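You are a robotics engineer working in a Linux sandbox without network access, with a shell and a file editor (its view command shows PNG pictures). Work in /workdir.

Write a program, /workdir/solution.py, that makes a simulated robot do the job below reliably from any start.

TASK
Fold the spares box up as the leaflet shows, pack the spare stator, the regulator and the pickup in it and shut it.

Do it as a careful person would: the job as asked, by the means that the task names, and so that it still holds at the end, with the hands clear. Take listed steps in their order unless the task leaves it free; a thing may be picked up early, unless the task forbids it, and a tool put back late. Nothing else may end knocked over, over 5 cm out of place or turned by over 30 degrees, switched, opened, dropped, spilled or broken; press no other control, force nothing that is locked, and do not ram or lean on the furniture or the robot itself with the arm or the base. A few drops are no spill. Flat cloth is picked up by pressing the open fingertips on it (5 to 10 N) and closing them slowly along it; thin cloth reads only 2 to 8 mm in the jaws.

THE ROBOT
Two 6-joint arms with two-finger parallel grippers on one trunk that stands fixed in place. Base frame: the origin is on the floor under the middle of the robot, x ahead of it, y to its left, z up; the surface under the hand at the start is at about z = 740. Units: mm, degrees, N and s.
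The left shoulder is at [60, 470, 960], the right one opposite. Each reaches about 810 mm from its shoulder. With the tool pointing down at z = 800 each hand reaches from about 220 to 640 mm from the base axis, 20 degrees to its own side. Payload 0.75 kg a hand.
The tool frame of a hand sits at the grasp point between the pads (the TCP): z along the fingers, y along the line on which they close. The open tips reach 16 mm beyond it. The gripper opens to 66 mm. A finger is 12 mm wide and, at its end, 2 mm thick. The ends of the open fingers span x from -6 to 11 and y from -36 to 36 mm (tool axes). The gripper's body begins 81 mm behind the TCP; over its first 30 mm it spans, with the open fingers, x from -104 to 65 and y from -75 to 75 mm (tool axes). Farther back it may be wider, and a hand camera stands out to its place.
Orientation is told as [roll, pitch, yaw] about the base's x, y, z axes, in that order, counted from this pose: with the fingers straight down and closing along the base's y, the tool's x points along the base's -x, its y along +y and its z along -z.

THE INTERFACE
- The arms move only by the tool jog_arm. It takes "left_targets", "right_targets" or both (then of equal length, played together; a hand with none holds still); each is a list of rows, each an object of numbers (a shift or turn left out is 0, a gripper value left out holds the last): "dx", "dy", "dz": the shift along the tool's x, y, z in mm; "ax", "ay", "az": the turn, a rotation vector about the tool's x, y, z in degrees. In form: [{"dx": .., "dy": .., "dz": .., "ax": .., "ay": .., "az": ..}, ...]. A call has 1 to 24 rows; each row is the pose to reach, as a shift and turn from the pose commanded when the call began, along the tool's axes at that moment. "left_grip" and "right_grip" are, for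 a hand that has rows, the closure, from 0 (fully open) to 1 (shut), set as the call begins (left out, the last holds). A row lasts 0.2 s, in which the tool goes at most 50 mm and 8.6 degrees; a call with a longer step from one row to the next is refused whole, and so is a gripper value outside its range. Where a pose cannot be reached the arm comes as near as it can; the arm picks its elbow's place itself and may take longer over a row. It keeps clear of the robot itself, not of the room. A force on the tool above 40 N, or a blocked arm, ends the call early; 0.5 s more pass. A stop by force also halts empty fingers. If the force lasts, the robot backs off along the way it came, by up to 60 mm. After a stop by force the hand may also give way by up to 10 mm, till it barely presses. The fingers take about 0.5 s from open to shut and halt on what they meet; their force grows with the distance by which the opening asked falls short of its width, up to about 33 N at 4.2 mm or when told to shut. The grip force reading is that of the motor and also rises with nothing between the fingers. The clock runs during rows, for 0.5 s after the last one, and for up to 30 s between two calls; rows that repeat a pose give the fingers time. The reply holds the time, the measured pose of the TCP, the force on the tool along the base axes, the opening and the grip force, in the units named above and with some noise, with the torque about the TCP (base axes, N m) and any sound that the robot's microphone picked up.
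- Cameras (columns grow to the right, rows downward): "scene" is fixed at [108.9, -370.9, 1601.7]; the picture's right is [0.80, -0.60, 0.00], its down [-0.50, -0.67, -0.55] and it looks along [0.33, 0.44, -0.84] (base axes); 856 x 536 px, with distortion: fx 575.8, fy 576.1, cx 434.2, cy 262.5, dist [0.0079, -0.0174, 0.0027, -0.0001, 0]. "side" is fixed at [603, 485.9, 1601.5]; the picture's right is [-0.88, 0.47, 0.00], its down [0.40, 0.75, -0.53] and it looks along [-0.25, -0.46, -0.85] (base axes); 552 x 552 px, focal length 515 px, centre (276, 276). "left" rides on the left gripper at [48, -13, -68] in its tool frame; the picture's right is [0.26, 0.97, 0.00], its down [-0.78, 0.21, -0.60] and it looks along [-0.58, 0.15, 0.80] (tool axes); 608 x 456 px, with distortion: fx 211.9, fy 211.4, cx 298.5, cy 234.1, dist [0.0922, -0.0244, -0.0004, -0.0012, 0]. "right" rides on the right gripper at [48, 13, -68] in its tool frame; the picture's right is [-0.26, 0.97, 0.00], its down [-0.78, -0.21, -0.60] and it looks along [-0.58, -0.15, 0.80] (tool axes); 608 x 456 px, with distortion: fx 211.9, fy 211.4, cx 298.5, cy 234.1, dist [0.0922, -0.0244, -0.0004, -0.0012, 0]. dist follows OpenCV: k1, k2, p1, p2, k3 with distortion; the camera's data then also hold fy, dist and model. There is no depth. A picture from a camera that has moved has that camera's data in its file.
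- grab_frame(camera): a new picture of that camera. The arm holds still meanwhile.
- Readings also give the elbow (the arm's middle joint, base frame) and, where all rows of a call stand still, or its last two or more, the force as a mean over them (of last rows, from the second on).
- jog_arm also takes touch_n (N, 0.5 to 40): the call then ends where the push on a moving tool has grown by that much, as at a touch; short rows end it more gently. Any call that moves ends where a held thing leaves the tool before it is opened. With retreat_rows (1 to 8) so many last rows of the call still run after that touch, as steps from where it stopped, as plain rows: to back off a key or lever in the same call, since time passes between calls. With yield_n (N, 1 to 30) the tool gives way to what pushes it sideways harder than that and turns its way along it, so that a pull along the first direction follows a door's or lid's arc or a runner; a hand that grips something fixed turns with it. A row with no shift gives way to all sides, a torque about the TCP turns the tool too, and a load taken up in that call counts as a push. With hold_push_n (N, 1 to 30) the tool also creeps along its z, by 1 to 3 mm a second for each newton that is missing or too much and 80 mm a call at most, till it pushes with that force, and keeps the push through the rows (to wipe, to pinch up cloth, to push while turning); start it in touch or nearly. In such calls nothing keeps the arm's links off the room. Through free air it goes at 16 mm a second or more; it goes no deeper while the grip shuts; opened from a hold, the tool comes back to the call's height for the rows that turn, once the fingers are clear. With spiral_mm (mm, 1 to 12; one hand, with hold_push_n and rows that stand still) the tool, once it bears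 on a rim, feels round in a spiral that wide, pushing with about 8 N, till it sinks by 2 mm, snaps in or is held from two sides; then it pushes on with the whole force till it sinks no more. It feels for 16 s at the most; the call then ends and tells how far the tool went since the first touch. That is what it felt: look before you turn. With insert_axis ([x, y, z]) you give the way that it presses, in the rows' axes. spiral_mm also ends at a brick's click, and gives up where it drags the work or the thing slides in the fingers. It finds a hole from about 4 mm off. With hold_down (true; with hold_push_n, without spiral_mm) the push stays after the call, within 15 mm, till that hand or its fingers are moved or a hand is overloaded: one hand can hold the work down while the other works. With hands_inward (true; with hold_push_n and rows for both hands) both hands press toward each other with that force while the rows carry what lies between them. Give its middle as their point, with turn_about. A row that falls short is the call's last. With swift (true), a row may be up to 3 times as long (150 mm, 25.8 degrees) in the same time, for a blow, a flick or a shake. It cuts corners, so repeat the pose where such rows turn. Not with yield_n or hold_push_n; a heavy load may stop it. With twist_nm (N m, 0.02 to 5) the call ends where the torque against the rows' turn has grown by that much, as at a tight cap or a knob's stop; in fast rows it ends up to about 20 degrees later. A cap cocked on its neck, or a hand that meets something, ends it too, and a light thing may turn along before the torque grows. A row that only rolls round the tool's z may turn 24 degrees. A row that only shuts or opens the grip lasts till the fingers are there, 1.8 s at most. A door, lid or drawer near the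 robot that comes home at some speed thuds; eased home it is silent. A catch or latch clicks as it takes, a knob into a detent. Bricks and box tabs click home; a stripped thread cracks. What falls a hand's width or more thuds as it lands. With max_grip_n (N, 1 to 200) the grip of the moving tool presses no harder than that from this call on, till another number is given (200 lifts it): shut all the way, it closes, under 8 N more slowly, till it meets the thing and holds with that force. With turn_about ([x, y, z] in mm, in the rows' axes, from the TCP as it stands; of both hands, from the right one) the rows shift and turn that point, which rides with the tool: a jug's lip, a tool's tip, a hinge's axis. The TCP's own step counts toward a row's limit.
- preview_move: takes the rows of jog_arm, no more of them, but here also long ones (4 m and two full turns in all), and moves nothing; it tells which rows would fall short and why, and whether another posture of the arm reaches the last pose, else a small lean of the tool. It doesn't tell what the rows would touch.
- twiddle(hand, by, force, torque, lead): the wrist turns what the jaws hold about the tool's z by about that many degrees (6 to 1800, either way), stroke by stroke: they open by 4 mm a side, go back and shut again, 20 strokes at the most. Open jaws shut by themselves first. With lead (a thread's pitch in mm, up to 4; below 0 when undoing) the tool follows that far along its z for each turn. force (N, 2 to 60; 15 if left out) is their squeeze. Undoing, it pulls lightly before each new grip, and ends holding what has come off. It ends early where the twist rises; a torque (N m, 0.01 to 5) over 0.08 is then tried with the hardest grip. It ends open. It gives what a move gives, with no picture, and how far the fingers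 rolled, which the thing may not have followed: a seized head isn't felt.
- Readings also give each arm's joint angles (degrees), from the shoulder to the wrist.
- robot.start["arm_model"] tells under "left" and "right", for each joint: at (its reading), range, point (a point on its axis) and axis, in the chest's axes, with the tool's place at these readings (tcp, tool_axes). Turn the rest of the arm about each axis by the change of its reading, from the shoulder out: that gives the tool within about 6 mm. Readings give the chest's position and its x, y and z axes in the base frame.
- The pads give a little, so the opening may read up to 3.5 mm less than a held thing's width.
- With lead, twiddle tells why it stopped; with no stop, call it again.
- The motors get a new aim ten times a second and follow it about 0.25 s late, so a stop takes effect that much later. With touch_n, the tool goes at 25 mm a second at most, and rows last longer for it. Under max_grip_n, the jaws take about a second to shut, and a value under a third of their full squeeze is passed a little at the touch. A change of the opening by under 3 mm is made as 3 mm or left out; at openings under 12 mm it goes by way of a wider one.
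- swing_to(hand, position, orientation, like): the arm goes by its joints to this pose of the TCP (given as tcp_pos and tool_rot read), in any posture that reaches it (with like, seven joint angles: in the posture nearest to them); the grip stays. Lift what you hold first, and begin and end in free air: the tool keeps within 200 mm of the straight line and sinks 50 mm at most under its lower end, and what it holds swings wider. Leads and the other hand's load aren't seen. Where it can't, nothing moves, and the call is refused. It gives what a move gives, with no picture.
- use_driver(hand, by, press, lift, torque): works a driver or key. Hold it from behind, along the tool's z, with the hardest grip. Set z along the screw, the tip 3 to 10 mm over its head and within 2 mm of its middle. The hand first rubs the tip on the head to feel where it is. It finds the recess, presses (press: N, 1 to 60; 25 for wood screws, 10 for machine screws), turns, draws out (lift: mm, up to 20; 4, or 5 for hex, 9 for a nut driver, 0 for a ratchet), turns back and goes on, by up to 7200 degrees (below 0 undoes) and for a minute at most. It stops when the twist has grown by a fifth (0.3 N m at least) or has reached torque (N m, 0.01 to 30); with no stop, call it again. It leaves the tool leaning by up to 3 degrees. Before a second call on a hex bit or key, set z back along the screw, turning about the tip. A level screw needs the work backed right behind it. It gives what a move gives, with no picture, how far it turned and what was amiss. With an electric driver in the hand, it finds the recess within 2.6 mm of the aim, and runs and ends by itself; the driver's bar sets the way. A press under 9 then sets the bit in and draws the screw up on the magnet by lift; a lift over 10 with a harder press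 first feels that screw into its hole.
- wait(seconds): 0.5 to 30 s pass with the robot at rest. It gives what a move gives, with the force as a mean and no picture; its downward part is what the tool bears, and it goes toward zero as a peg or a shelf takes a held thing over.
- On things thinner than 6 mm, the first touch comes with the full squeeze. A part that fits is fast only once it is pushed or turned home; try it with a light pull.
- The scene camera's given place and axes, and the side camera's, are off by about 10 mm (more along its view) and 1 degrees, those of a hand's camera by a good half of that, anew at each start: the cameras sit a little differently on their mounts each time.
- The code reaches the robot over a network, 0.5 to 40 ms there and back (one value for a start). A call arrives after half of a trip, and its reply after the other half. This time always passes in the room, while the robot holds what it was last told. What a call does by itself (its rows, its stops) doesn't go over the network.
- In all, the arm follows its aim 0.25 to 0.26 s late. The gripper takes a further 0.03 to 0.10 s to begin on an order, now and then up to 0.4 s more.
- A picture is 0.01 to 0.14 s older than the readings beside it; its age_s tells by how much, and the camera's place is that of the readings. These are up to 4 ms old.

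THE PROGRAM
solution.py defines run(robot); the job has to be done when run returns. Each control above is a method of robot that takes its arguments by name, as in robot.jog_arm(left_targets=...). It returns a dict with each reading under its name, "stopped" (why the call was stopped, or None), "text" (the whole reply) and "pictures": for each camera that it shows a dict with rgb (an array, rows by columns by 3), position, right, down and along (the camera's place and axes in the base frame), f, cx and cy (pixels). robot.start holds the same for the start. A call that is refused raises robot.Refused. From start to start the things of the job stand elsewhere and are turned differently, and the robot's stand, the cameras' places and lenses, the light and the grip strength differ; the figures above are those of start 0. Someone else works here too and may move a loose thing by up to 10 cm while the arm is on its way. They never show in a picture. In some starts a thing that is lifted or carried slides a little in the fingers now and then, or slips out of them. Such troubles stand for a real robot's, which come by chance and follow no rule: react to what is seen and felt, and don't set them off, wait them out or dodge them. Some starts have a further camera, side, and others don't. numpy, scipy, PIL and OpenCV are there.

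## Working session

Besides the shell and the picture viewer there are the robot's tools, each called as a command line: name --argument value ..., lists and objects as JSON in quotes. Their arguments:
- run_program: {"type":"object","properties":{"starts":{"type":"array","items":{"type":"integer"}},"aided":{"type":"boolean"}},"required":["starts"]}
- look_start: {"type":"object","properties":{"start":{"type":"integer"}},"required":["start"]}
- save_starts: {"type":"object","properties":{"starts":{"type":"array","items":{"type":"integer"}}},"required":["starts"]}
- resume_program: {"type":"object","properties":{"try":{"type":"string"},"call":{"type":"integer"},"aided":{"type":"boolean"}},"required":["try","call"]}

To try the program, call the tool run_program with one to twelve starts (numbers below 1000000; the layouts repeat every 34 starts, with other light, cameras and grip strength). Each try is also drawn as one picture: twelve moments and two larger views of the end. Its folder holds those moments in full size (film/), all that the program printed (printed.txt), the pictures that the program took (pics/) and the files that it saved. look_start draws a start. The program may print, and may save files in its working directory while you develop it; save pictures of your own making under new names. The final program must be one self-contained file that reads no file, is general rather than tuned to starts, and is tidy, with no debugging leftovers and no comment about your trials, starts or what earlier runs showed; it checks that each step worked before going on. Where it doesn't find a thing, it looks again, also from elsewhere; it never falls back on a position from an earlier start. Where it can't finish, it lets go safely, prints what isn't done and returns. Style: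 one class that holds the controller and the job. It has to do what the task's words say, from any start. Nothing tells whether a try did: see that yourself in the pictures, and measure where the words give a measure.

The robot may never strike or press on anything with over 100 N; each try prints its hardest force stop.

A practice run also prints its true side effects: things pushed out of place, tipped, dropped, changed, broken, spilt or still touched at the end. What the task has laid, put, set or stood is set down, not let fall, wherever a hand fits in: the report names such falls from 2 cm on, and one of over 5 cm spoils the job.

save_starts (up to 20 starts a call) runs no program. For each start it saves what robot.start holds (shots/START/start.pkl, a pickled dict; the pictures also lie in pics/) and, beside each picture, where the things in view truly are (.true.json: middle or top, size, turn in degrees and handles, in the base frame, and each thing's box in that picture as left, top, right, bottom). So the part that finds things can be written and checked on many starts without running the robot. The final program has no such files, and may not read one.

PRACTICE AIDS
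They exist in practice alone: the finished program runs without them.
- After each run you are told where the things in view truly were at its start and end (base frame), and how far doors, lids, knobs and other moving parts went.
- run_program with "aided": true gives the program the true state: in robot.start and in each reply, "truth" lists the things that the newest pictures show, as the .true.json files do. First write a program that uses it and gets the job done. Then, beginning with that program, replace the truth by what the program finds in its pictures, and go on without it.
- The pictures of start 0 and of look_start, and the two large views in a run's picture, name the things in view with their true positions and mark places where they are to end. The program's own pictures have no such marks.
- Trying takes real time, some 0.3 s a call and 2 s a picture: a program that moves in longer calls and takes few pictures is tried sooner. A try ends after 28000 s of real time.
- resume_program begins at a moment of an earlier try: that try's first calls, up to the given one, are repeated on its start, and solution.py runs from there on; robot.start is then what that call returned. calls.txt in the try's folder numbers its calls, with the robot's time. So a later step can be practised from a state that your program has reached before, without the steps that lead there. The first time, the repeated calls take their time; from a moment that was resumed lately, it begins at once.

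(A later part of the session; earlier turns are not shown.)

```bash
cd /workdir; cat dev/a_head.py dev/b_motion.py
```

```text
"""Folds the spares box from its flat blank, packs the three spares and shuts it.

Units are mm, degrees and N. The box frame has its origin on the table under the middle of the
floor, u across the blank, v along it toward the lid, and z up.
"""
import contextlib
import itertools

import cv2
import numpy as np
from scipy.ndimage import map_coordinates
from scipy.spatial.transform import Rotation


class SparesBoxJob:
    HANDS = ("left", "right")
    TABLE = 740.0
    CARD = 3.0
    TIP = 16.0
    DOWN = np.diag([-1.0, 1.0, -1.0])
    JOINTS = [0, 1, 3, 4, 5, 6]

    # Panels of the blank: parent, a point on the crease, the crease's axis, convex outline.
    PANELS = {
        "floor": (None, None, None, [(-96.5, -76.6), (96.5, -76.6), (96.5, 76.8), (-96.5, 76.8)]),
        "front": ("floor", (0, -76.6), (-1, 0), [(-96, -127.5), (96, -127.5), (96, -76.6), (-96, -76.6)]),
        "top": ("front", (0, -127.5), (-1, 0), [(-93, -134.4), (93, -134.4), (93, -127.5), (-93, -127.5)]),
        "inner": ("top", (0, -134.4), (-1, 0), [(-91, -183.2), (91, -183.2), (93, -134.4), (-93, -134.4)]),
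        "back": ("floor", (0, 76.8), (1, 0), [(-96, 76.8), (96, 76.8), (96, 127.7), (-96, 127.7)]),
        "lid": ("back", (0, 127.7), (1, 0), [(-91.8, 127.7), (91.8, 127.7), (91.8, 271.1), (-91.8, 271.1)]),
        "flap": ("lid", (0, 271.1), (1, 0), [(-87, 271.1), (87, 271.1), (76, 313.3), (-76, 313.3)]),
    }
    for s, mark in ((1, "+"), (-1, "-")):
        for name, parent, point, axis, outline in (
                ("side", "floor", (96.5, 0), (0, -s), [(96.5, -73.2), (147.7, -73.2), (147.7, 73.2), (96.5, 73.2)]),
                ("front ear", "side" + mark, (0, -73.2), (-1, 0),
                 [(99.5, -132), (136, -132), (145.6, -113), (145.6, -73.2), (99.5, -73.2)]),
                ("back ear", "side" + mark, (0, 73.2), (1, 0),
                 [(99.5, 73.2), (145.6, 73.2), (145.6, 113), (136, 132), (99.5, 132)]),
                ("wing", "lid", (91.8, 0), (0, -s),
                 [(91.8, 135), (103, 139), (114, 148), (125, 163), (135, 181), (135, 248.5), (91.8, 264.5)])):
            PANELS[name + mark] = (parent, (s * point[0], point[1]), axis, (np.array(outline) * (s, 1))[::s])
    del s, mark, name, parent, point, axis, outline
    CREASES = list(PANELS)[1:]

    # Parts: outer radius, the turn after which they look the same, the range of their dark area;
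    # the jaws' opening, the width that they then hold, the tips' height and the grip's distance from
    # the middle; their place in the box and the tool's yaw there.
    PARTS = {
        "stator": {"radius": 40, "period": 1, "dark": (1200, 9000), "open": 44, "held": (18, 34),
                   "height": 9, "offset": 25, "goal": (-38, 2), "yaw": -90},
        "regulator": {"radius": 38, "period": 360, "dark": (60, 3000), "open": 66, "held": (48, 62),
                      "height": 6, "offset": 0, "goal": (46, 14), "yaw": 0},
        "pickup": {"radius": 28, "period": 180, "dark": (250, 2000), "open": 66, "held": (15, 58),
                   "height": 7, "offset": 0, "goal": (44, -38), "yaw": -90},
    }

    class Unfinished(Exception):
        """A step that could not be done."""

    class Setback(Exception):
        """A try at a step that went wrong."""

    def __init__(self, robot):
        self.robot = robot
        self.reading = dict(robot.start)
        self.arm = robot.start["arm_model"]
        self.links = {h: self.measure_links(h) for h in self.HANDS}
        self.mount = {h: self.camera_mount(h, robot.start["pictures"][h]) for h in self.HANDS}
        self.fixed_cameras = [c for c in robot.start["pictures"] if c not in self.HANDS]
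        self.setup_model()
        self.setup_motion()
        self.clicks = 0
        self.holds = {}  # how a hand holds the box down
        self.loose = {}  # the creases that the step in hand can change, with their ranges
        self.places = {}  # x, y and yaw of each part
        self.packed = set()
        self.carried = None  # the part in the right hand, and the pose in which it was gripped
        self.edge = self.vacant = None  # the table's near edge, and the spots that are free for a part

    # ------------------------------------------------------------------ geometry

    @staticmethod
    def turn(vector):
        """Rotation matrix of a rotation vector in degrees."""
        x, y, z = np.radians(np.asarray(vector, float))
        return cv2.Rodrigues(np.array([x, y, z]))[0]

    @staticmethod
    def turn_of(matrix):
        return Rotation.from_matrix(matrix).as_rotvec(degrees=True)

    @classmethod
    def tool(cls, yaw, tilt=0.0, toward=0.0):
        """Tool axes: fingers down, turned by yaw, then tilted so that they point toward an azimuth."""
        a = np.radians(toward)
        return cls.turn([tilt * np.sin(a), -tilt * np.cos(a), 0]) @ cls.turn([0, 0, yaw]) @ cls.DOWN

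    def forward(self, hand, q):
        """TCP, tool axes, joint axes and joint places for the six joint angles q."""
        model = self.arm[hand]
        rot, shift, axes, points = np.eye(3), np.array([0.0, 0.0, 960.0]), [], []
        for angle, j in zip(q, self.JOINTS):
            axis, point = np.array(model["axis"][j]), np.array(model["point"][j])
            axes.append(rot @ axis)
            points.append(rot @ point + shift)
            step = self.turn(axis / np.linalg.norm(axis) * (angle - model["at"][j]))
            shift = shift + rot @ (point - step @ point)
            rot = rot @ step
        return rot @ model["tcp"] + shift, rot @ np.array(model["tool_axes"]).T, np.array(axes), np.array(points)

    def jacobian(self, hand, q):
        p, R, axes, points = self.forward(hand, q)
        return p, R, np.vstack([np.radians(np.cross(axes, p - points).T), axes.T])

    def measure_links(self, hand):
        """The shoulder's place, the links' lengths and the arm's axes with all joints at zero."""
        tcp, axes, joint_axes, points = self.forward(hand, np.zeros(6))
        upper, fore = points[2] - points[1], points[4] - points[2]
        return {"shoulder": points[1], "upper": np.linalg.norm(upper), "fore": np.linalg.norm(fore),
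                "hand": np.linalg.norm(tcp - points[4]), "axes": axes,
                "signs": np.round(joint_axes[np.arange(6), [2, 1, 1, 2, 1, 2]]),
                "lean": np.degrees([np.arctan2(upper[0], upper[2]), np.arctan2(fore[0], fore[2])]),
                "limits": np.array(self.arm[hand]["range"])[self.JOINTS]}

    def inverse(self, hand, pose, near=None):
        """Joint angles for a pose, and the room in degrees that the tightest joint has left."""
        links = self.links[hand]
        wrist = pose[0] - links["hand"] * pose[1][:, 2] - links["shoulder"]
        a, b, span = links["upper"], links["fore"], np.linalg.norm(wrist)
        reach = min(span, a + b - 0.01)
        azimuth = np.degrees(np.arctan2(wrist[1], wrist[0]))
        upper = np.degrees(np.arccos(wrist[2] / span) - np.arccos((a * a + reach * reach - b * b) / (2 * a * reach)))
        bend = np.degrees(np.arccos((reach * reach - a * a - b * b) / (2 * a * b)))
        shoulder, pitch = upper - links["lean"][0], upper + bend - links["lean"][1]
        rest = (self.turn([0, 0, azimuth]) @ self.turn([0, pitch, 0])).T @ pose[1] @ links["axes"].T
        flex = np.degrees(np.arccos(np.clip(rest[2, 2], -1, 1)))
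        roll, spin = np.degrees([np.arctan2(rest[1, 2], rest[0, 2]), np.arctan2(rest[2, 1], -rest[2, 0])])
        options = [(np.array([azimuth, shoulder, pitch - shoulder, roll + flip, flex * (1 - flip / 90), spin + flip])
                    * links["signs"] + 180) % 360 - 180 for flip in (0, 180)]
        if near is None:
            q = min(options, key=lambda q: abs(q[3]) + 100 * (q[4] < 0))
        else:
            q = min((near + (q - near + 180) % 360 - 180 for q in options), key=lambda q: np.abs(q - near).sum())
        return q, min(np.min(q - links["limits"][:, 0]), np.min(links["limits"][:, 1] - q), (a + b - 8 - span) / 2)

    def joints(self, hand):
        return np.array(self.reading[hand + "_joint angles"])[self.JOINTS]

    def read_pose(self, hand):
        rot = Rotation.from_euler("xyz", self.reading[hand + "_tool_rot"], degrees=True).as_matrix()
        return np.array(self.reading[hand + "_tcp_pos"], float), rot @ self.DOWN

    def corrected(self, hand, pose, q, offsets):
        """The pose to which the joints' offsets carry a pose that is read at the angles q."""
        p0, R0 = self.forward(hand, q)[:2]
        p1, R1 = self.forward(hand, q + offsets)[:2]
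        return pose[0] + p1 - p0, R1 @ R0.T @ pose[1]

    def pose(self, hand):
        """Where the TCP truly is."""
        return self.corrected(hand, self.read_pose(hand), self.joints(hand), self.state[self.slot[hand]][:6])

    # ------------------------------------------------------------------ motion

    STIFFNESS = np.radians([60.0, 200.0, 190.0, 15.0, 60.0, 10.0])  # N m a degree

    def setup_motion(self):
        """Each joint trails its command by a sag, and by a play against the way that it last went."""
        self.command = {h: self.read_pose(h) for h in self.HANDS}
        self.aim = {h: self.joints(h) for h in self.HANDS}
        self.way = {h: np.zeros(6) for h in self.HANDS}
        self.push = {h: np.zeros(3) for h in self.HANDS}
        self.shut_jaws = {h: False for h in self.HANDS}
        self.trail = {h: np.zeros((6, 2)) for h in self.HANDS}
        self.trail_cov = {h: np.tile(np.diag([0.3, 0.1]) ** 2, (6, 1, 1)) for h in self.HANDS}

    def between(self, a, b, share):
        return a[0] + share * (b[0] - a[0]), self.turn(share * self.turn_of(b[1] @ a[1].T)) @ a[1]

    def gap(self, a, b):
        """Shift and turn from pose a to pose b."""
        return np.r_[b[0] - a[0], self.turn_of(b[1] @ a[1].T)]

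    def note(self, reply):
        self.reading.update(reply)
        self.clicks += str(reply.get("heard")).count("click")
        return reply

    def offsets(self, hand):
        return self.state[self.slot[hand][:6]]

    def aimed(self, hand):
        """The true pose at which the hand was last aimed."""
        return self.forward(hand, self.aim[hand] + self.offsets(hand))[:2]

    def lead(self, hand, q, way, push):
        """By how much the command has to lie ahead of the angles q to get there and push."""
        p, _, J = self.jacobian(hand, q)
        out = np.linalg.norm((p - self.links[hand]["shoulder"])[:2]) / 500
        sag = np.array([0, 0.25 - 0.6 * out ** 2, 0, 0, 0, 0]) + self.trail[hand][:, 0]
        play = np.array([0.35, 0.3 + 0.5 * out ** 2, 0.42, 0.1, 0.12, 0.3]) + self.trail[hand][:, 1]
        return sag + np.maximum(play, 0) * way + np.degrees(J[:3].T) @ push / 1000 / self.STIFFNESS

    def send(self, rows, **options):
        """Plays rows of poses, as the readings would show them."""
        targets = {}
        for hand, poses in rows.items():
            p0, R0 = self.command[hand]
            steps = [np.r_[R0.T @ (p - p0), self.turn_of(R0.T @ R)].tolist() for p, R in poses]
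            targets[hand + "_targets"] = [dict(zip(("dx", "dy", "dz", "ax", "ay", "az"), s)) for s in steps]
        self.shut_jaws.update({h: options[h + "_grip"] == 1 for h in rows if h + "_grip" in options})
        reply = self.note(self.robot.jog_arm(**targets, **options))
        done = not reply["stopped"] and "short" not in reply["text"]
        if done:
            self.command.update({hand: poses[-1] for hand, poses in rows.items()})
            return
        for hand in self.HANDS:
            self.command[hand], self.aim[hand] = self.read_pose(hand), self.joints(hand)
            self.way[hand], self.push[hand] = np.zeros(6), np.zeros(3)
            self.trail_cov[hand][:, 0, 0] += 0.5
        raise self.Setback(reply["stopped"] or "a pose was out of reach")

    def drive(self, courses, push=None, free=False, rest=0, **options):
        """Leads the joints through rows of angles. With free, what they miss by is taken as friction."""
        rows = {}
        for hand, course in courses.items():
            force = np.asarray((push or {}).get(hand, np.zeros(3)), float)
            forces = force if force.ndim == 2 else [force] * len(course)
            rows[hand] = []
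            for q, force in zip(course, forces):
                step = q - self.aim[hand]
                self.way[hand] = np.clip(self.way[hand] + step / 0.04, -1, 1)
                self.trail_cov[hand][:, 0, 0] += 0.001 * np.abs(step[:3]).sum()
                self.aim[hand], self.push[hand] = q, force
                rows[hand].append(self.forward(hand, q + self.lead(hand, q, self.way[hand], force))[:2])
        rows = self.subdivide({h: self.command[h] for h in rows}, rows, 49, 8.4)
        rows = {hand: poses + poses[-1:] * rest for hand, poses in rows.items()}
        for first in range(0, len(next(iter(rows.values()))), 24):
            self.send({hand: poses[first:first + 24] for hand, poses in rows.items()}, **options)
        for hand in courses if free else ():
            for j, miss in enumerate(self.joint_miss(hand)):
                H, P = np.array([1, self.way[hand][j]]), self.trail_cov[hand][j] + np.diag([0.06, 0.02]) ** 2
                gain = P @ H / (H @ P @ H + 0.05 ** 2)
                self.trail[hand][j] = np.clip(self.trail[hand][j] + gain * miss, (-2, -0.4), (2, 0.4))
                self.trail_cov[hand][j] = P - np.outer(gain, H @ P)

    def joint_miss(self, hand):
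        return self.aim[hand] - self.joints(hand)

    def subdivide(self, starts, paths, step, turn):
        """Cuts paths of equal length into rows of at most step mm and turn degrees."""
        rows = {hand: [] for hand in paths}
        for k in range(len(next(iter(paths.values())))):
            ends = {h: (path[k - 1] if k else starts[h], path[k]) for h, path in paths.items()}
            gaps = [self.gap(*pair) for pair in ends.values()]
            count = max(max(np.linalg.norm(g[:3]) / step, np.linalg.norm(g[3:]) / turn, 0.1) for g in gaps)
            count = int(np.ceil(count))
            for hand, pair in ends.items():
                rows[hand] += [self.between(*pair, (i + 1) / count) for i in range(count)]
        return rows

    def solve(self, hand, pose, near=None):
        q, room = self.inverse(hand, pose, near)
        if room < 0:
            raise self.Setback(f"the {hand} arm can't reach {np.round(pose[0])}")
        return q

    def move(self, paths, step=8.0, **options):
        """Moves hands along straight lines through true poses, step mm a row."""
        courses = {}
        for hand, poses in self.subdivide({h: self.aimed(h) for h in paths}, paths, step, 5).items():
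            q, courses[hand] = self.aim[hand] + self.offsets(hand), []
            for pose in poses:
                q = self.solve(hand, pose, q)
                courses[hand].append(q - self.offsets(hand))
        self.drive(courses, **options)

    def travel(self, targets, **options):
        """Moves hands through free air by their joints, easing in at the end."""
        ends = {h: self.solve(h, pose) - self.offsets(h) for h, pose in targets.items()}
        count = int(max(np.max(np.abs(ends[h] - self.aim[h]) / (3, 3, 4, 7, 6, 7.5)) for h in ends)) + 1
        shares = np.r_[np.arange(1, count), count - 0.4, count - 0.1, count] / count
        courses = {h: [self.aim[h] + s * (q - self.aim[h]) for s in shares] for h, q in ends.items()}
        self.drive(courses, free=True, **options)

    def rise(self, hand, height):
        """Lifts a hand straight up till its fingertips are that far over the table."""
        self.holds.pop(hand, None)
        p, R = self.pose(hand)
        lift = self.TABLE + height - p[2] - self.TIP * R[2, 2]
        if lift > 5:
            self.move({hand: [(p + (0, 0, 5), R), (p + (0, 0, lift), R)]}, step=25)

    def park(self, hand, R=None):
        """Takes a hand out of the other's way, and there turns it about to suit the tool axes R."""
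        self.rise(hand, 90)
        spot = np.array([350.0, 300.0 if hand == "left" else -300.0, self.TABLE + 190])
        for axes in (self.aimed(hand)[1], R):
            if axes is not None:
                pose = spot, self.tool(np.degrees(np.arctan2(-axes[0, 1], axes[1, 1])))
                if np.linalg.norm(self.gap(self.aimed(hand), pose)) > 15:
                    self.travel({hand: pose})

    def approach(self, hand, pose, height=90):
        """Brings a hand to a pose from straight above."""
        lift = max(0, self.TABLE + height - pose[0][2] - self.TIP * pose[1][2, 2])
        above = pose[0] + (0, 0, lift), pose[1]
        gap = self.gap(self.aimed(hand), above)
        if np.linalg.norm(gap[3:]) > 100:
            self.park(hand, pose[1])
        if np.linalg.norm(gap[:2]) > 30 or np.linalg.norm(gap[3:]) > 12:
            self.rise(hand, height)
            self.travel({hand: above})
        if np.linalg.norm(self.gap(self.aimed(hand), pose)) > 0.1:
            self.move({hand: [pose]}, step=20, free=True)

    def miss(self, hand):
        """From where the fingertips are to where they were aimed."""
        (p0, R0), (p1, R1) = self.pose(hand), self.aimed(hand)
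        return p1 - p0 + self.TIP * (R1[:, 2] - R0[:, 2])

    def effort(self, hand):
        """The force with which the hand pushes, from how far its joints are held off their aim."""
        give = np.degrees(self.jacobian(hand, self.aim[hand])[2][:3].T) / 1000 / self.STIFFNESS[:, None]
        return self.push[hand] + np.linalg.lstsq(give, self.joint_miss(hand), rcond=None)[0]

    def settle(self, *hands, within=1.0):
        """Corrects the command until hands in free air are where they were aimed."""
        for _ in range(4):
            hands = [h for h in hands if np.linalg.norm(self.miss(h)) > within]
            if not hands:
                return True
            for hand in hands:
                miss = self.joint_miss(hand)
                self.way[hand] = np.where(np.abs(miss) > (0.07, 0.07, 0.1, 0.3, 0.2, 0.6), np.sign(miss), self.way[hand])
            self.drive({h: [self.aim[h]] for h in hands}, free=True)
        return False

    def synchronise(self, hand):
        """Tells the arm its pose in absolute terms, so that its command is exactly known."""
        p, R = self.read_pose(hand)
        orientation = Rotation.from_matrix(R @ self.DOWN).as_euler("xyz", degrees=True)
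        self.note(self.robot.swing_to(hand=hand, position=p.tolist(), orientation=orientation.tolist(),
                                      like=list(self.reading[hand + "_joint angles"])))
        self.command[hand], self.aim[hand] = (p, R), self.joints(hand)

    def grip(self, hand, width, **options):
        closure = {hand + "_grip": float(np.clip(1 - width / 66.0, 0, 1))}
        self.send({hand: [self.command[hand]]}, **closure, **options)

    def level_frame(self):
        return self.box_frame()[0], self.turn([0, 0, self.state[self.slot["box"][5]]])

    def at(self, point, R, side=0.0):
        """The TCP pose that puts the fingertip at y = side on a point, both given in the box frame."""
        origin, axes = self.level_frame()
        return origin + axes @ (np.asarray(point, float) - R @ (3, side, self.TIP)), axes @ R

    def tip(self, hand, side=0.0):
        """Where the fingertip at y = side is in the box frame."""
        (p, R), (origin, axes) = self.pose(hand), self.level_frame()
        return axes.T @ (p + R @ (3, side, self.TIP) - origin)

    def force(self, vector):
        """A force given in the box frame, along the base's axes."""
        return np.asarray(vector, float) @ self.level_frame()[1].T
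```

```bash
cd /workdir; cat dev/d_fold.py
```

```text
    # ------------------------------------------------------------------ handling the card

    def angle(self, crease):
        return self.state[self.slot[crease]]

    def other(self, hand):
        return self.HANDS[hand == "left"]

    def place(self):
        """The box's x, y and yaw on the table."""
        return self.state[self.slot["place"]]

    def measure(self, views, creases, shifted):
        """Fits the box's place, and some creases within their ranges of angles. Tells whether the views agree."""
        before = self.state.copy(), self.cov.copy()
        self.loosen(self.slot["place"], shifted)
        for crease in list(creases) * min(len(creases), 2):
            angles = np.arange(creases[crease][0], creases[crease][1] + 1, 3.0)
            scores = self.scan(views, self.varied(self.slot[crease], angles))
            self.state[self.slot[crease]] = angles[np.argmax(scores - 0.003 * np.abs(angles - self.angle(crease)))]
            self.loosen(self.slot[crease], 4)
        result = self.fit(views, (20, 12, 8, 5, 3, 2, 1.5))
        agreed = result["share"] > 0.27 and result["count"] > 40
        self.state, self.cov = (result["state"], result["cov"]) if agreed else before
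        return agreed

    def look(self, creases=None, cameras=None, shifted=(4, 4, 2)):
        """Measures the box, with the other cameras too if the given ones don't suffice."""
        views, every = {}, (*self.HANDS, *self.fixed_cameras)
        for group in dict.fromkeys((cameras or every, every)):
            views.update({camera: self.grab(camera) for camera in group if camera not in views})
            if self.measure(list(views.values()), creases or {}, shifted):
                return
        raise self.Setback("the box isn't seen where it was")

    def relocate(self):
        """With the hands free, finds the box wherever it now is."""
        for hand in (None, *self.HANDS):
            if hand:
                self.travel({hand: (np.array([350.0, 90 if hand == "left" else -130, 990]), self.aimed(hand)[1])})
            views = [self.grab(camera) for camera in (*self.HANDS, *self.fixed_cameras)]
            if hand:
                self.park(hand)
            for _ in range(2):
                self.state[self.slot["place"]] = self.search_box(views, self.place()[2] + np.arange(-45, 46, 3.0))
            if self.measure(views, self.loose, (15, 15, 6)) and self.measure(views, self.loose, (4, 4, 2)):
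                return
        raise self.Setback("the box isn't to be seen")

    def touch_down(self, hand, point, R, side=0.0, within=1.5):
        """Sets a fingertip down on a point of the box frame. Returns the height at which it reads there."""
        corner = max(-(R @ (x, 2 * np.sign(side), 0))[2] for x in (-9, 8))
        point = np.array(point, float) + (0, 0, corner)
        self.move({hand: [self.at(point + (0, 0, 9), R, side)]}, free=True)
        self.settle(hand, within=within)
        for depth in (-1, 3, 7):
            self.move({hand: [self.at(point - (0, 0, depth), R, side)]}, step=4, push={hand: (0, 0, -3)})
            if self.effort(hand)[2] < -2:
                self.aim[hand] = self.joints(hand)
                return self.tip(hand, side)[2]
        raise self.Setback("the fingertip met nothing")

    def bear(self, hand, down, across=(0, 0)):
        """Sets the force with which a hand presses where it stands, across being in the box frame."""
        (p, R), aimed = self.pose(hand), self.aimed(hand)[1]
        pose = p + self.TIP * (R[:, 2] - aimed[:, 2]), aimed
        self.move({hand: [pose] * 2}, push={hand: self.force((*across, -down))})

    def hold(self, hand, u, v, tilt=28.0, narrow=False):
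        """Presses the card onto the table with both fingertips, set apart across the box or else together."""
        if self.holds.get(hand) == (u, v):
            return
        way = 1 if hand == "right" else -1
        R = self.tool(0 if narrow else 90 * way, tilt, 90 * way)
        self.park(self.other(hand))
        self.rise(hand, 90)
        self.approach(hand, self.at((u, v, 80), R))
        self.grip(hand, 0 if narrow else 66)
        self.look(cameras=(hand, "scene"))
        self.touch_down(hand, (u, v, self.CARD), R, within=5)
        self.bear(hand, 12)
        self.holds[hand] = u, v

    def drag(self, hand, goal):
        """Slides the box under the hand that holds it down, to an x, y and yaw on the table."""
        self.bear(hand, 11)
        (p, R), start = self.pose(hand), self.place()
        arm, aim = np.r_[p[:2] - start[:2], 0], np.array(goal, float)
        for _ in range(3):
            miss = goal - self.place()
            if np.linalg.norm(miss[:2]) < 4 and abs(miss[2]) < 1.5:
                break
            path, count = [], int(abs(miss[2]) / 10) + 1
            for share in np.arange(1, count + 1) / count:
                place = aim - (1 - share) * miss
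                turn = self.turn([0, 0, place[2] - start[2]])
                path.append((np.r_[place[:2], p[2]] + turn @ arm, turn @ R))
            self.move({hand: path}, push={hand: (0, 0, -11)})
            now = self.pose(hand)
            turned = self.turn_of(now[1] @ path[-1][1].T)[2] + aim[2] - start[2]
            self.state[self.slot["place"]] = (*(now[0] - self.turn([0, 0, turned]) @ arm)[:2], start[2] + turned)
            aim += np.clip(goal - self.place(), (-20, -20, -6), (20, 20, 6))
        self.bear(hand, 11)

    def flap_frame(self, hinge, outward):
        """For a flap: a function from (distance, lift, angle) to the box frame, and its outward direction."""
        out = self.turn([0, 0, outward])[:, 0]

        def point(distance, lift, angle):
            c, s = np.cos(np.radians(angle)), np.sin(np.radians(angle))
            return np.r_[hinge, 1.5] + (distance * c - lift * s) * out + (0, 0, distance * s + lift * c)

        return point, out

    def start_flap(self, hand, hinge, outward, length, R, force=10.0, top=40.0):
        """Presses a fingertip against the edge of a flat flap and lifts it, so that it stays ajar."""
        point, out = self.flap_frame(hinge, outward)
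        side = 33.0 * np.sign(R[:, 1] @ out)
        landing = point(length + 5, -1.5, 0)
        self.approach(hand, self.at(landing + (0, 0, 50), R, side))
        self.grip(hand, 66)
        self.look(cameras=self.HANDS)
        table = self.touch_down(hand, landing, R, side)
        bias = np.array([0, 0, table])
        edge = self.at(point(length, -1.5, 0) + bias, R, side)
        self.move({hand: [edge] * 2}, step=3, push={hand: self.force(-force * out + (0, 0, -3))})
        if self.tip(hand, side)[2] > table + 0.6:
            pushes = [self.force(-a * out + (0, 0, -b)) for a, b in [(4, 8)] * 3 + [(force, 5)] * 2]
            self.move({hand: [edge] * 5}, push={hand: np.array(pushes)})
        self.move({hand: [edge] * 2}, push={hand: self.force(-force * out + (0, 0, -0.5))})
        angles = np.degrees(np.r_[0.3:3:0.5, 3:9:1.0, 9:np.radians(top) * length:max(2.5, length / 30)] / length)
        pushes = [self.force(point(-force, min(a / 2, 140 / length), a) - point(0, 0, a)) for a in angles]
        self.move({hand: [self.at(point(length, -1.5, a) + bias, R, side) for a in angles]}, step=50,
                  push={hand: np.array(pushes)})
        self.move({hand: [self.at(point(length + 8, 0, top) + (0, 0, 15), R, side),
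                          self.at(landing + (0, 0, max(50, point(length, 0, top)[2])), R, side)]})
        return table

    def raise_flap(self, hand, hinge, outward, length, R, ajar, table, over, lean=0.0):
        """Gets a fingertip under a flap that stands ajar and folds it over to the given angle."""
        point, out = self.flap_frame(hinge, outward)
        sign = np.sign(R[:, 1] @ out)
        bias = np.array([0, 0, table])
        under = min(14.0, point(length, -1.5, ajar)[2] - 1)

        def pose(a, half=12.0):
            axes = self.turn(np.cross((0, 0, 1), out) * np.interp(a, (50, 125), (0, lean))) @ R
            if a > 90:
                spot = point(length - np.interp(a, (100, 135), (16, 11)), -2, a)
            else:
                spot = point(length, -1.5, a) + np.interp(a, (45, 80), (under, 16)) * R[:, 2] / -R[2, 2]
            return self.at(spot + bias, axes, sign * half)

        def push(a, force=4.5):
            if a < 80:
                return self.force(-np.interp(a, (45, 75), (6, force)) * out + (0, 0, np.interp(a, (20, 70), (3, 0))))
            across = min(force, 2 + 0.6 * force) * np.sin(np.radians(a))
            return self.force(-across * out + (0, 0, force * np.cos(np.radians(a))))

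        start = pose(ajar, 33)
        self.approach(hand, (start[0] + self.force(10 * out), start[1]))
        self.grip(hand, 66)
        self.settle(hand)
        self.move({hand: [start] * 2}, step=3, push={hand: self.force(-5 * out)})
        angles = np.r_[np.arange(ajar, 75, 5), max(ajar, 78)]
        self.move({hand: [pose(a, 33) for a in angles]}, step=50, push={hand: np.array([push(a) for a in angles])})
        angles = np.r_[np.arange(114, over, 7), over]
        self.move({hand: [pose(a) for a in angles]}, step=50, push={hand: np.array([push(a) for a in angles])},
                  **{hand + "_grip": 1 - 24 / 66})
        for force in range(8, 30, 3):
            arm = self.tip(hand, sign * 12) - bias - point(0, 0, 0)
            reached = np.degrees(np.arctan2(arm[2], arm @ out)) + 3
            if reached > over - 1:
                break
            self.move({hand: [pose(over)] * 2}, push={hand: push(over, force)})
        back = over - 72
        self.move({hand: [pose(a) for a in np.linspace(over, back, 9)]}, step=12)
        p, axes = self.aimed(hand)
        self.move({hand: [(p + self.force(7 * out + (0, 0, 10)), axes), (p + self.force(7 * out + (0, 0, 35)), axes)]})

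    def panel_point(self, panel, point, **angles):
        """Where a point of the flat blank is in the box frame, with some creases at other angles."""
        state = self.state.copy()
        for crease, angle in angles.items():
            state[self.slot[crease]] = angle
        (p, R), (origin, axes) = self.panel_frames(state)[panel], self.level_frame()
        return axes.T @ (p + R @ np.r_[point, self.CARD / 2] - origin)

    def fold_ear(self, hand, ear, over):
        """Takes an ear by its upper edge and swings it in."""
        s, end = 1 if ear[-1] == "+" else -1, 1 if ear.startswith("back") else -1
        side, spot = "side" + ear[-1], (134 * s, 115 * end)

        def pose(angle, lean, above=0.0):
            point = self.panel_point(ear, spot, **{ear: angle, side: lean})
            return self.at(point + (0, 0, above), self.tool(s * end * (max(angle, -15) - 90)))

        start, lean = self.angle(ear), self.angle(side)
        self.grip(hand, 36)
        self.approach(hand, pose(start, lean, 50))
        self.look({ear: (start - 15, start + 15), side: (lean - 12, lean + 12)}, self.HANDS)
        start, lean = self.angle(ear), self.angle(side)
        self.move({hand: [pose(start, lean)]}, free=True)
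        self.settle(hand, within=2)
        self.grip(hand, 0)
        self.move({hand: [pose(a, 83) for a in np.linspace(start, over, 24)]}, step=20)
        self.move({hand: [pose(a, 83) for a in np.linspace(over, over - 75, 8)]}, step=20)
        self.grip(hand, 36)
        self.move({hand: [pose(over - 75, 83, 50)]}, step=20)
        self.state[self.slot[ear]] = over - 80

    def stands_at(self, goal, slack=1.0):
        miss = goal - self.place()
        return np.linalg.norm(miss[:2]) < 10 * slack and abs(miss[2]) < 4 * slack

    def shift(self, hand, goal):
        """Drags the box, which the hand holds down, until the pictures show it at the goal."""
        for slack in (1, 1, 1.3, 1.6, 2):
            if self.stands_at(goal, slack):
                return
            self.park(self.other(hand))
            self.drag(hand, np.array(goal, float))
            self.look(shifted=(10, 10, 8))
        raise self.Setback("the box doesn't follow the hand")

    def tow(self, goal):
        """Takes the box by its front wall and slides it to an x, y and yaw on the table."""
        for slack in (1.2, 1.2, 1.6, 2):
            if self.stands_at(goal, slack):
                return
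            self.park("left")
            self.rise("right", 90)
            self.grip("right", 36)
            self.approach("right", self.at((0, -73, 80), self.tool(0)))
            self.look(cameras=("right", "scene"))
            self.move({"right": [self.at((0, -73, 34), self.tool(0))]}, free=True)
            self.grip("right", 0)
            if self.reading["right_width"] < 4:
                raise self.Setback("the jaws missed the front wall")
            self.state[self.slot["place"]] = goal
            self.move({"right": [self.at((0, -73, 34), self.tool(0))]}, free=True)
            self.settle("right", within=3)
            self.grip("right", 36)
            self.rise("right", 90)
            self.look(shifted=(10, 10, 8))
        raise self.Setback("the box doesn't follow the hand")

    def roll_front(self, hand):
        """From behind the raised front wall, rolls the inner wall over the ears and down."""
        def pose(v, z, tilt, side=20):
            return self.at((0, v, z), self.tool(0, tilt, 90), side)

        _, v, z = self.panel_point("inner", (0, -183))
        self.approach(hand, pose(v - 30, z + 20, 36, 0))
        self.grip(hand, 0)
        self.move({hand: [pose(v - 14, z - 16, 36, 0)]}, free=True)
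        self.move({hand: [pose(v + 2, z - 16, 36, 0)] * 2}, step=4, push={hand: self.force((0, 3, 0))})
        angles = np.linspace(np.arctan2(z - 16, -79 - v), np.pi / 2, 20)[1:]
        radii = np.interp(angles, (0.6, 1.4), (np.hypot(z - 16, -79 - v) - 2, 82))
        self.move({hand: [pose(-79 - r * np.cos(a), r * np.sin(a), 38, 0) for a, r in zip(angles, radii)]},
                  push={hand: self.force((0, 2.5, 0))})
        self.move({hand: [pose(-79, 82, 40)]}, step=7, push={hand: self.force((0, 2.5, 0))}, **{hand + "_grip": 1 - 40 / 66})

        def arc(first, last, hinge, push):
            angles = np.radians(np.linspace(first, last, int(abs(last - first) / 8) + 1))
            self.move({hand: [pose(hinge + 31 * np.sin(a), 53 + 30 * np.cos(a), np.interp(a, (0.3, 1.3), (40, 25)))
                              for a in angles]}, step=50, push={hand: self.force(push)})

        # Pushed past upright, the wall levers the ears under the inner wall: it has to come back in time.
        arc(8, 40, -75, (0, 4, -1))
        for hinge in (-77, -80, -83, -75):
            arc(48, 72, hinge, (0, 0, -2))
            arc(80, 112, hinge, (0, 0, -3))
            if self.miss(hand)[2] > -5:
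                break
            arc(96, 48, hinge - 2, (0, 0, 0))
        else:
            raise self.Setback("the inner wall doesn't pass the ears")
        arc(120, 128, -75, (0, -2, -4))
        self.move({hand: [pose(-51, 24, 12), pose(-52, 16, 0)]}, step=4, push={hand: self.force((0, -1, 0))})

    def lock_front(self, hand):
        """Pinches the rolled wall and rocks it till both of its tabs have clicked into the floor."""
        self.grip(hand, 0)
        for k, tilt in enumerate((8, 14, 2, -5) + (8, -5) * 3 + (14, -7) * 3):
            if self.clicks >= 2 and k % 2 == 0:
                break
            self.move({hand: [self.at((0, -70, 18), self.tool(0, tilt, 90))] * 2}, step=4)
        self.move({hand: [self.at((0, -71, 18), self.tool(0))]}, step=4)
        self.grip(hand, 36)
        self.rise(hand, 90)

    def behind(self, point):
        """The pose in which the shut fingers come from behind the box to a point of its frame."""
        return self.at(point, self.tool(0, 40, -90), -2)

    def raise_back(self, hand, table):
        """Lifts the lid out of the way with the shut fingers and pushes the back wall upright."""
        lid, wall = self.flap_frame((0, 127.7), 90)[0], self.flap_frame((0, 76.8), 90)[0]
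        flank, bias = np.array([0, 0.29, 0.96]), np.array([0, 0, table])
        ajar = self.angle("back") + self.angle("lid")
        self.approach(hand, self.behind(lid(145, 0, ajar) - 22 * flank + (0, 25, table)))
        self.grip(hand, 0)
        path = [lid(143, 0, a) - 22 * flank for a in np.arange(ajar, 73, 5)] + [lid(121, 0, a) for a in (80, 90, 100)]
        self.move({hand: [self.behind(point + bias) for point in path]}, step=15, push={hand: self.force((0, -1, 0))})
        self.move({hand: [self.behind(point + bias) for point in ((0, 121, 45), (0, 133, 22), (0, 136, 9))]}, step=12)
        angles = np.r_[8, 8:89:5]
        pushes = [self.force((0, -np.interp(a, (25, 55), (5, 1.5)), np.interp(a, (25, 55), (1.5, 0)))) for a in angles]
        self.move({hand: [self.behind(wall(52, -1.5, a) - np.interp(a, (20, 60), (0, 10)) * flank + bias) for a in angles]},
                  step=50, push={hand: np.array(pushes)})
        self.move({hand: [self.behind(point) for point in ((0, 125, 38), (0, 200, 60))]}, step=12)
```

```bash
cd /workdir; cat dev/e_pack.py dev/f_job.py
```

```text
    # ------------------------------------------------------------------ packing and shutting

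    def survey(self):
        """Looks over the table with the right hand's camera until the loose parts are found. Returns the views."""
        self.park("left")
        self.park("right", self.tool(90))
        views, wanted = [], [part for part in self.PARTS if part not in self.packed]
        for x, ys, enough in ((370, (-350, -240, -130, -25), 0.7), (430, (-80, -185, -295, -405, -510), 0.62),
                              (310, (-460, -320, -180, -40, 15), 0.5)):
            for y in ys:
                self.travel({"right": (np.array([x, y, 970.0]), self.tool(90))})
                views.append(self.grab("right"))
            found = self.spot_parts(views)
            if all(found[part][0] > enough for part in wanted):
                self.places.update({part: np.array(found[part][1:]) for part in wanted})
                self.park("right")
                return views
        raise self.Setback("not all parts are to be seen")

    def in_box(self, part):
        """A part's u, v and yaw in the box frame."""
        offset = self.places[part] - self.place()
        return offset @ self.turn([0, 0, self.place()[2]])

    def floor_under(self, spot):
        u, v, _ = (np.r_[spot[:2], 0] - self.place()) @ self.turn([0, 0, self.place()[2]])
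        return self.TABLE + self.CARD * (abs(u) < 97 and abs(v) < 77)

    def grasp_pose(self, part, spot, R, above=0.0):
        """The TCP pose, with the tool axes R, for a part that is that far above a spot."""
        facts = self.PARTS[part]
        tips = np.r_[spot[:2] + facts["offset"] * R[:2, 1], self.floor_under(spot) + facts["height"] + above]
        return tips - R @ (3, 0, self.TIP), R

    def viewpoint(self, part, R):
        """The pose from which the hand's camera sees a part ahead of the fingers."""
        return self.grasp_pose(part, self.places[part], R)[0] - R @ (20, 0, 64), R

    def grasp_axes(self, part):
        """The most upright tool axes with which the right hand reaches a part and keeps clear of other things."""
        facts, place = self.PARTS[part], self.places[part]
        outward = np.degrees(np.arctan2(*(place[:2] - self.links["right"]["shoulder"][:2])[::-1]))
        yaws = np.arange(-105, 180, 15) if facts["offset"] else (place[2] + 200) % 180 + np.array([-110, 70])
        body = np.array([(x, y, z) for x, width, z in ((-104, 30, -93), (-37, 75, -73), (15, 75, -73), (65, 25, -72))
                         for y in (-width, width)])
        options = []
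        for yaw, tilt in itertools.product(yaws, range(0, 31, 5)):
            R = self.tool(yaw, tilt, outward)
            poses = self.grasp_pose(part, place, R), self.grasp_pose(part, place, R, 45), self.viewpoint(part, R)
            corners = poses[0][0] + body @ R.T
            if min(self.inverse("right", pose)[1] for pose in poses) < 5 or corners[:, 0].min() < 188:
                continue
            fingers = (poses[0][0] + np.outer((-1, 1), R[:, 1]) * (facts["open"] / 2 + 5))[:, :2]
            crowding = sum(max(0, self.PARTS[other]["radius"] + 14 - np.linalg.norm(finger - spot[:2]))
                           for other, spot in self.places.items() if other != part for finger in fingers)
            options.append((tilt + 60 * abs(R[2, 1]) + 2 * crowding + 0.02 * abs(yaw - facts["yaw"]), yaw, tilt))
        if not options:
            raise self.Setback(f"the {part} is out of reach")
        return self.tool(*min(options)[1:], outward)

    def inspect(self, part, R):
        """Measures a part's place from close above. Returns by how much it was off."""
        self.approach("right", self.viewpoint(part, R), height=100)
        likeness, *place = self.match_part(self.grab("right"), part, self.places[part], 40)
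        if likeness < 0.55:
            del self.places[part]
            raise self.Setback(f"the {part} isn't where it was")
        off, self.places[part] = place - self.places[part], np.array(place)
        period = self.PARTS[part]["period"]
        return np.hypot(*off[:2]) + abs((off[2] + period / 2) % period - period / 2) * (period > 1)

    def pick(self, part):
        """Grips a part with the right hand. Returns the tool's axes."""
        facts = self.PARTS[part]
        if part not in self.places:
            self.survey()
        self.park("left")
        self.rise("right", 90)
        self.grip("right", facts["open"])
        for _ in range(3):
            if self.inspect(part, self.grasp_axes(part)) < 16:
                break
        R = self.grasp_axes(part)
        self.approach("right", self.grasp_pose(part, self.places[part], R, 32))
        self.settle("right", within=1.5)
        self.move({"right": [self.grasp_pose(part, self.places[part], R)]}, step=6)
        if self.miss("right")[2] < -9:
            raise self.Setback(f"a finger came down on the {part}")
        self.grip("right", 0)
        if not facts["held"][0] < self.reading["right_width"] < facts["held"][1]:
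            raise self.Setback(f"the jaws missed the {part}")
        self.carried = part, self.places[part], R
        return R

    def check_load(self):
        part = self.carried[0]
        if self.reading["right_width"] < self.PARTS[part]["held"][0] - 6:
            raise self.Setback(f"the {part} slipped from the jaws")

    def put(self, spot, R):
        """Sets the part that hangs over a spot down on it, and lifts the hand away."""
        part = self.carried[0]
        self.move({"right": [self.grasp_pose(part, spot, R, 12)]}, free=True)
        self.check_load()
        self.move({"right": [self.grasp_pose(part, spot, R, 1)] * 2}, step=4, push={"right": (0, 0, -3)})
        self.grip("right", min(self.reading["right_width"] + 12, 66))
        self.carried, self.places[part] = None, np.array(spot, float)
        p, R = self.pose("right")
        self.move({"right": [(p - 35 * R[:, 2], R)]}, step=12)
        self.rise("right", 80)

    def in_the_way(self, part):
        x, y, _ = self.places[part]
        upright = np.array([x, y, self.TABLE + 100]), self.tool(0)
        return y + self.PARTS[part]["radius"] > -192 or self.inverse("right", upright)[1] < 3

    def set_aside(self, part):
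        """Moves a part to a free spot at the right, where the folding has no need of the table."""
        if part not in self.places:
            self.survey()
        if not self.in_the_way(part):
            return
        R = self.pick(part)
        place = self.places[part]
        others = np.array([spot[:2] for other, spot in self.places.items() if other != part] + [(0, 0)])
        room = np.linalg.norm(self.vacant[:, None] - others, axis=2).min(1)
        cost = np.linalg.norm(self.vacant - place[:2], axis=1) + 2 * np.abs(self.vacant[:, 1] + 265)
        spot = np.r_[self.vacant[np.argmin(cost + 30 * np.maximum(0, 108 - room))], place[2]]
        self.move({"right": [self.grasp_pose(part, s, R, 38) for s in (place, spot)]}, step=14, free=True)
        self.put(spot, R)

    def lies_inside(self, part):
        """Whether a part lies on the box's floor, clear of where the lid's wings and flap come down."""
        u, v, yaw = self.in_box(part)
        outline = np.vstack([solid[0] for solid in self.solids(part)]) @ self.turn([0, 0, yaw])[:2, :2].T + (u, v)
        return np.all(np.abs(outline - (0, 3)) < (85, 60))

    def pack(self, part):
        """Lays a part into its corner of the box, and looks how it lies."""
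        facts = self.PARTS[part]
        self.tow(self.packing_station())
        for _ in range(3):
            grasp = self.pick(part)
            place = self.places[part]
            yaw = np.degrees(np.arctan2(-grasp[0, 1], grasp[1, 1]))
            turns = facts["yaw"] + self.place()[2] - yaw + np.array([0] if facts["offset"] else [0, 180])
            turn = min((turns + 180) % 360 - 180, key=abs)
            R = self.turn([0, 0, turn]) @ grasp

            def goal():
                return np.r_[self.at((*facts["goal"], 0), np.zeros((3, 3)))[0][:2], place[2] + turn]

            self.move({"right": [self.grasp_pose(part, place, grasp, 72)]}, step=12, free=True)
            self.check_load()
            self.travel({"right": self.grasp_pose(part, goal(), R, 70)})
            self.look(cameras=("right", "scene"))
            self.move({"right": [self.grasp_pose(part, goal(), R, 60)]}, free=True)
            self.settle("right", within=2)
            self.put(goal(), R)
            self.inspect(part, R)
            if self.lies_inside(part):
                self.packed.add(part)
                return
        raise self.Setback(f"the {part} doesn't lie right")

    def close_lid(self):
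        """The left hand stands the back wall up and tips the lid down, while the right one tucks its flap in."""
        wall = self.flap_frame((0, 76.8), 90)[0]
        back = self.angle("back")

        def front(v, z):
            return self.at((0, v, z), self.tool(0, 52, 90))

        def astride(back, tilt=52.0, roll=0.0, away=0.0):
            R = self.turn([0, 0, -min(18, roll / 2)]) @ self.tool(-roll, tilt, -90)
            return self.at(wall(39, -3, back) + (0, away + roll / 15, 0), R, 33)

        self.grip("right", 0)
        self.approach("right", front(-115, 32))
        self.grip("left", 66)
        self.approach("left", astride(back, roll=90, away=70))
        self.look(cameras=self.HANDS)
        self.move({"right": [front(-86, 32)]}, free=True)
        self.settle("right")
        self.move({"right": [front(-79, 32)] * 2}, push={"right": self.force((0, 1.5, 0))})
        self.move({"left": [astride(back, roll=90, away=12)]}, free=True)
        angles = np.linspace(back, 88, 12)
        pushes = [self.force((0, -np.interp(a, (back, 88), (0, 3.5)), 0)) for a in angles]
        self.move({"left": [astride(a, roll=90) for a in angles]}, step=50,
                  push={"left": np.array(pushes)})
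        self.move({"left": [astride(88, 52, roll) for roll in range(85, -1, -5)]}, step=50,
                  push={"left": self.force((0, -3, 0))})
        for tilt in (46, 40, 35):
            self.move({"left": [astride(88, tilt)]}, step=50, push={"left": self.force((0, -3, -0.5))})
        self.move({"right": [front(-95, 35), front(-92, 74)]}, free=True)
        self.look({"lid": (55, 85), "back": (75, 90)})
        self.move({"right": [front(-60, 74)]}, step=5)
        self.move({"left": [astride(88, 24)], "right": [front(-62, 62)]}, step=2, push={"left": self.force((0, -2, -1))})
        self.move({"right": [front(-100, 70)]})
        for tilt, down in ((18, 1), (13, 2), (10, 5), (8, 9)):
            self.move({"left": [astride(88, tilt)]}, step=50, push={"left": self.force((0, -2, -down))})
        p, R = self.aimed("left")
        self.move({"left": [(p + self.force((0, 8, 5)), R), (p + self.force((0, 20, 50)), R), (p + self.force((0, 90, 80)), R)]})


    # ------------------------------------------------------------------ the steps

    def calibrate(self):
        """Finds the blank, and on it the errors of both arms and of the cameras."""
        self.setup_model()
        for hand in sorted(self.HANDS, key=lambda h: -abs(self.read_pose(h)[0][1])):
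            self.synchronise(hand)
            self.park(hand)
        far = [self.grab(camera) for camera in (*self.fixed_cameras, *self.HANDS)]
        close = []
        for hand, way in zip(self.HANDS, (1, -1)):
            self.grip(hand, 66)
            for x, y, z, yaw, tilt in ((330, 60, 900, 0, 0), (330, 0, 850, -80, 30), (380, 110, 850, 70, 0)):
                self.travel({hand: (np.array([x, way * y, z]), self.tool(way * yaw, tilt, -90 * way))})
                close.append(self.grab(hand))
            self.calibrate_mount(dict(close[-3], light=np.max([view["light"] for view in close[-3:]], 0)))
            self.park(hand)
        self.state[self.slot["place"]] = self.search_box(far + close[::3], np.arange(-90, 270, 3.0))
        rough = self.fit(far + close[::3], (40, 30, 20, 12, 8, 5, 3))
        result = self.fit(far + close, (30, 20, 12, 8, 5, 3, 2, 1.5), rough["state"])
        if result["share"] < 0.45:
            raise self.Setback("the pictures of the blank don't agree")
        self.state, self.cov = result["state"], result["cov"]
        self.look(shifted=(2, 2, 1))

    def find_parts(self):
        self.map_table(self.survey())

    def fold_flap(self, name, hinge, outward, length, R, over, twist=0.0, lean=0.0):
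        """While the right hand holds the box down, the left one folds a flap over till it stays upright."""
        out, table, rest = self.turn([0, 0, outward])[:2, 0], 0.0, 82
        for _ in range(6):
            if self.angle(name) >= rest:
                return
            self.bear("right", 19, 3 * out)
            if self.angle(name) < 3.5:
                table = self.start_flap("left", hinge, outward, length + 0.8, self.turn([0, 0, twist]) @ R, 9, 45)
                self.look({name: (0, 45)})
            else:
                self.raise_flap("left", hinge, outward, length, R, self.angle(name), table, over, lean)
                self.rise("left", 90)
                self.look(self.loose)
                over, rest = min(over + 5, 170), rest - 2
        raise self.Setback(f"the {name} doesn't stay up")

    def fold_side(self, mark):
        s = 1 if mark == "+" else -1
        name = "side" + mark
        self.loose = {name: (0, 110), "front ear" + mark: (-60, 10), "back ear" + mark: (-60, 10)}
        x = max(330, self.edge + 70) if s > 0 else max(397, self.edge + 170)
        goal = (x, 45, 0) if s > 0 else (x, 30 - 0.3 * (x - 397), 4)
        if not self.stands_at(goal, 8 if s < 0 else 2):
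            self.hold("left", 0, 45, 0 if s > 0 else 15)
            self.shift("left", goal)
        self.hold("right", -27 * s, 4, 30)
        self.shift("right", goal)
        R = self.turn([-20, 0, 0]) @ self.tool(90, 7, 90 + 90 * s)
        self.fold_flap(name, (96.5 * s, 25), 90 - 90 * s, 51.2, R, 153, 7 * s)

    def turn_in(self, ear):
        hand, side = "left" if ear.startswith("back") else "right", "side" + ear[-1]
        self.loose = {ear: (-50, 115), side: (60, 100)}
        self.hold(self.other(hand), 0, -130 if hand == "left" else 150)
        self.shift(self.other(hand), (max(335, self.edge + 55), 20, 0) if ear[-1] == "+" else (390, 22, 4))
        for _ in range(3):
            if self.angle(ear) > 65:
                return
            self.bear(self.other(hand), 14)
            self.fold_ear(hand, ear, 175 if hand == "left" else 165)
            self.look(self.loose)
        raise self.Setback(f"the {ear} doesn't stay in")

    def fold_front(self):
        self.loose = {"front": (0, 95), "top": (0, 95), "inner": (0, 100)}
        if self.clicks < 2:
            goal = max(360, self.edge + 55), 20, 2
            if not self.stands_at(goal, 3.5):
                self.hold("left", 0, 150)
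                self.shift("left", goal)
            self.hold("left", 0, 45, 25, narrow=True)
            for _ in range(3):
                if self.panel_point("inner", (0, -183))[2] > 18:
                    break
                self.bear("left", 20, (0, -3))
                self.start_flap("right", (0, -76.6), -90, 106.8, self.tool(0, 7, 90), 8, 60)
                self.look({"front": (0, 50), "top": (0, 30)})
            else:
                raise self.Setback("the front wall stays flat")
            self.bear("left", 14)
            self.roll_front("right")
            self.lock_front("right")
        if self.clicks < 2:
            raise self.Setback("the tabs haven't clicked")
        self.loose = {}
        for crease, angle in (("front", 90), ("top", 80), ("inner", 100), ("side+", 89), ("side-", 89),
                              ("front ear+", 89), ("front ear-", 89)):
            self.state[self.slot[crease]] = angle
            self.loosen(self.slot[crease], 1.5)
        self.look()

    def fold_lid_edge(self, name):
        s = {"wing+": 1, "wing-": -1, "flap": 0}[name]
        self.loose = {name: (0, 110)}
        x = max(395, self.edge + 155) if s < 0 else max(340, self.edge + 55)
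        self.tow((x, -78 - 0.6 * max(0, x - 395), 3 * (s < 0)))
        self.hold("right", 0, 176, 37)
        if s:
            R = self.turn([-22, 0, 0]) @ self.tool(90, 7, 90 + 90 * s)
            self.fold_flap(name, (91.8 * s, 205), 90 - 90 * s, 43.2, R, 164, 7 * s)
        else:
            self.fold_flap(name, (0, 271.1), 90, 42.2, self.tool(0, 16, -90), 162, lean=18)

    def packing_station(self):
        return max(390, self.edge + 105), -80, 2

    def fold_back(self):
        self.loose = {"back": (0, 70), "lid": (0, 70)}
        self.tow(self.packing_station())
        self.hold("right", 0, -2, 21, narrow=True)
        table = 0.0
        for _ in range(5):
            if self.angle("back") > 24:
                return
            self.bear("right", 16, (0, 2))
            if self.angle("back") + self.angle("lid") < 9:
                table = self.start_flap("left", (0, 127.7), 90, 144.8, self.tool(0, 16, -90), 6, 60)
                self.rise("left", 150)
                self.look({"back": (0, 20), "lid": (0, 40)})
            else:
                self.raise_back("left", table)
                self.park("left")
                self.state[[self.slot["back"], self.slot["lid"]]] = 40, 46
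                self.look(self.loose)
        raise self.Setback("the back wall stays flat")

    def is_shut(self):
        return self.angle("back") > 80 and self.angle("back") + self.angle("lid") > 172

    def shut(self):
        self.loose = {"back": (20, 95), "lid": (30, 100)}
        if not self.is_shut():
            self.tow(self.packing_station())
            self.close_lid()
            self.state[[self.slot["back"], self.slot["lid"]]] = 88, 90
        for hand in self.HANDS:
            self.park(hand)
        self.note(self.robot.wait(seconds=3))
        self.look(self.loose, shifted=(10, 10, 5))
        if not self.is_shut():
            raise self.Setback("the lid isn't down")

    # ------------------------------------------------------------------ the job

    def let_go(self):
        """Sets down what is carried, frees the fingers and takes both hands away."""
        if self.carried:
            part, place, R = self.carried
            if self.reading["right_width"] > self.PARTS[part]["held"][0] - 6:
                self.approach("right", self.grasp_pose(part, place, R, 30))
                self.put(place, R)
            self.carried = None
            self.places.pop(part, None)
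        for hand in sorted(self.HANDS, key=lambda h: h in self.holds):
            if self.shut_jaws[hand] and self.reading[hand + "_width"] > 1:
                self.grip(hand, min(self.reading[hand + "_width"] + 16, 66))
            p, R = self.pose(hand)
            if p[2] < self.TABLE + 120:
                self.move({hand: [(p - 60 * R[:, 2] + (0, 0, 6), R)]}, step=12)
            self.rise(hand, 110)
            self.synchronise(hand)
            self.park(hand)

    def attempt(self, what, step, *arguments):
        """Does a step; after a setback it lets go, looks at things anew and begins the step again."""
        self.loose = {}
        for count in range(5):
            try:
                if count:
                    self.let_go()
                    if step != self.calibrate:
                        self.relocate()
                return step(*arguments)
            except (self.Setback, self.robot.Refused) as trouble:
                print(f"Trying to {what}: {trouble}.")
        raise self.Unfinished(what)

    def steps(self):
        yield "find the blank", self.calibrate
        yield "find the parts", self.find_parts
        for part in sorted(self.PARTS, key=lambda part: self.places[part][1]):
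            yield f"move the {part} out of the way", self.set_aside, part
        for mark, which in ("+", "far"), ("-", "near"):
            yield f"raise the {which} side", self.fold_side, mark
        for ear in "back ear-", "back ear+", "front ear+", "front ear-":
            yield "turn the ears in", self.turn_in, ear
        yield "roll the front wall over and lock it", self.fold_front
        for name in "flap", "wing+", "wing-":
            yield "fold the lid's flap and wings", self.fold_lid_edge, name
        yield "raise the back wall", self.fold_back
        for part in self.PARTS:
            yield f"pack the {part}", self.pack, part
        yield "shut the box", self.shut

    def work(self):
        try:
            for step in self.steps():
                self.attempt(*step)
            print("The box is folded, packed and shut.")
        except self.Unfinished as what:
            for _ in range(3):
                with contextlib.suppress(self.Setback, self.robot.Refused):
                    self.let_go()
                    break
            print(f"Not done: I couldn't {what}, and left the steps after that.")
```

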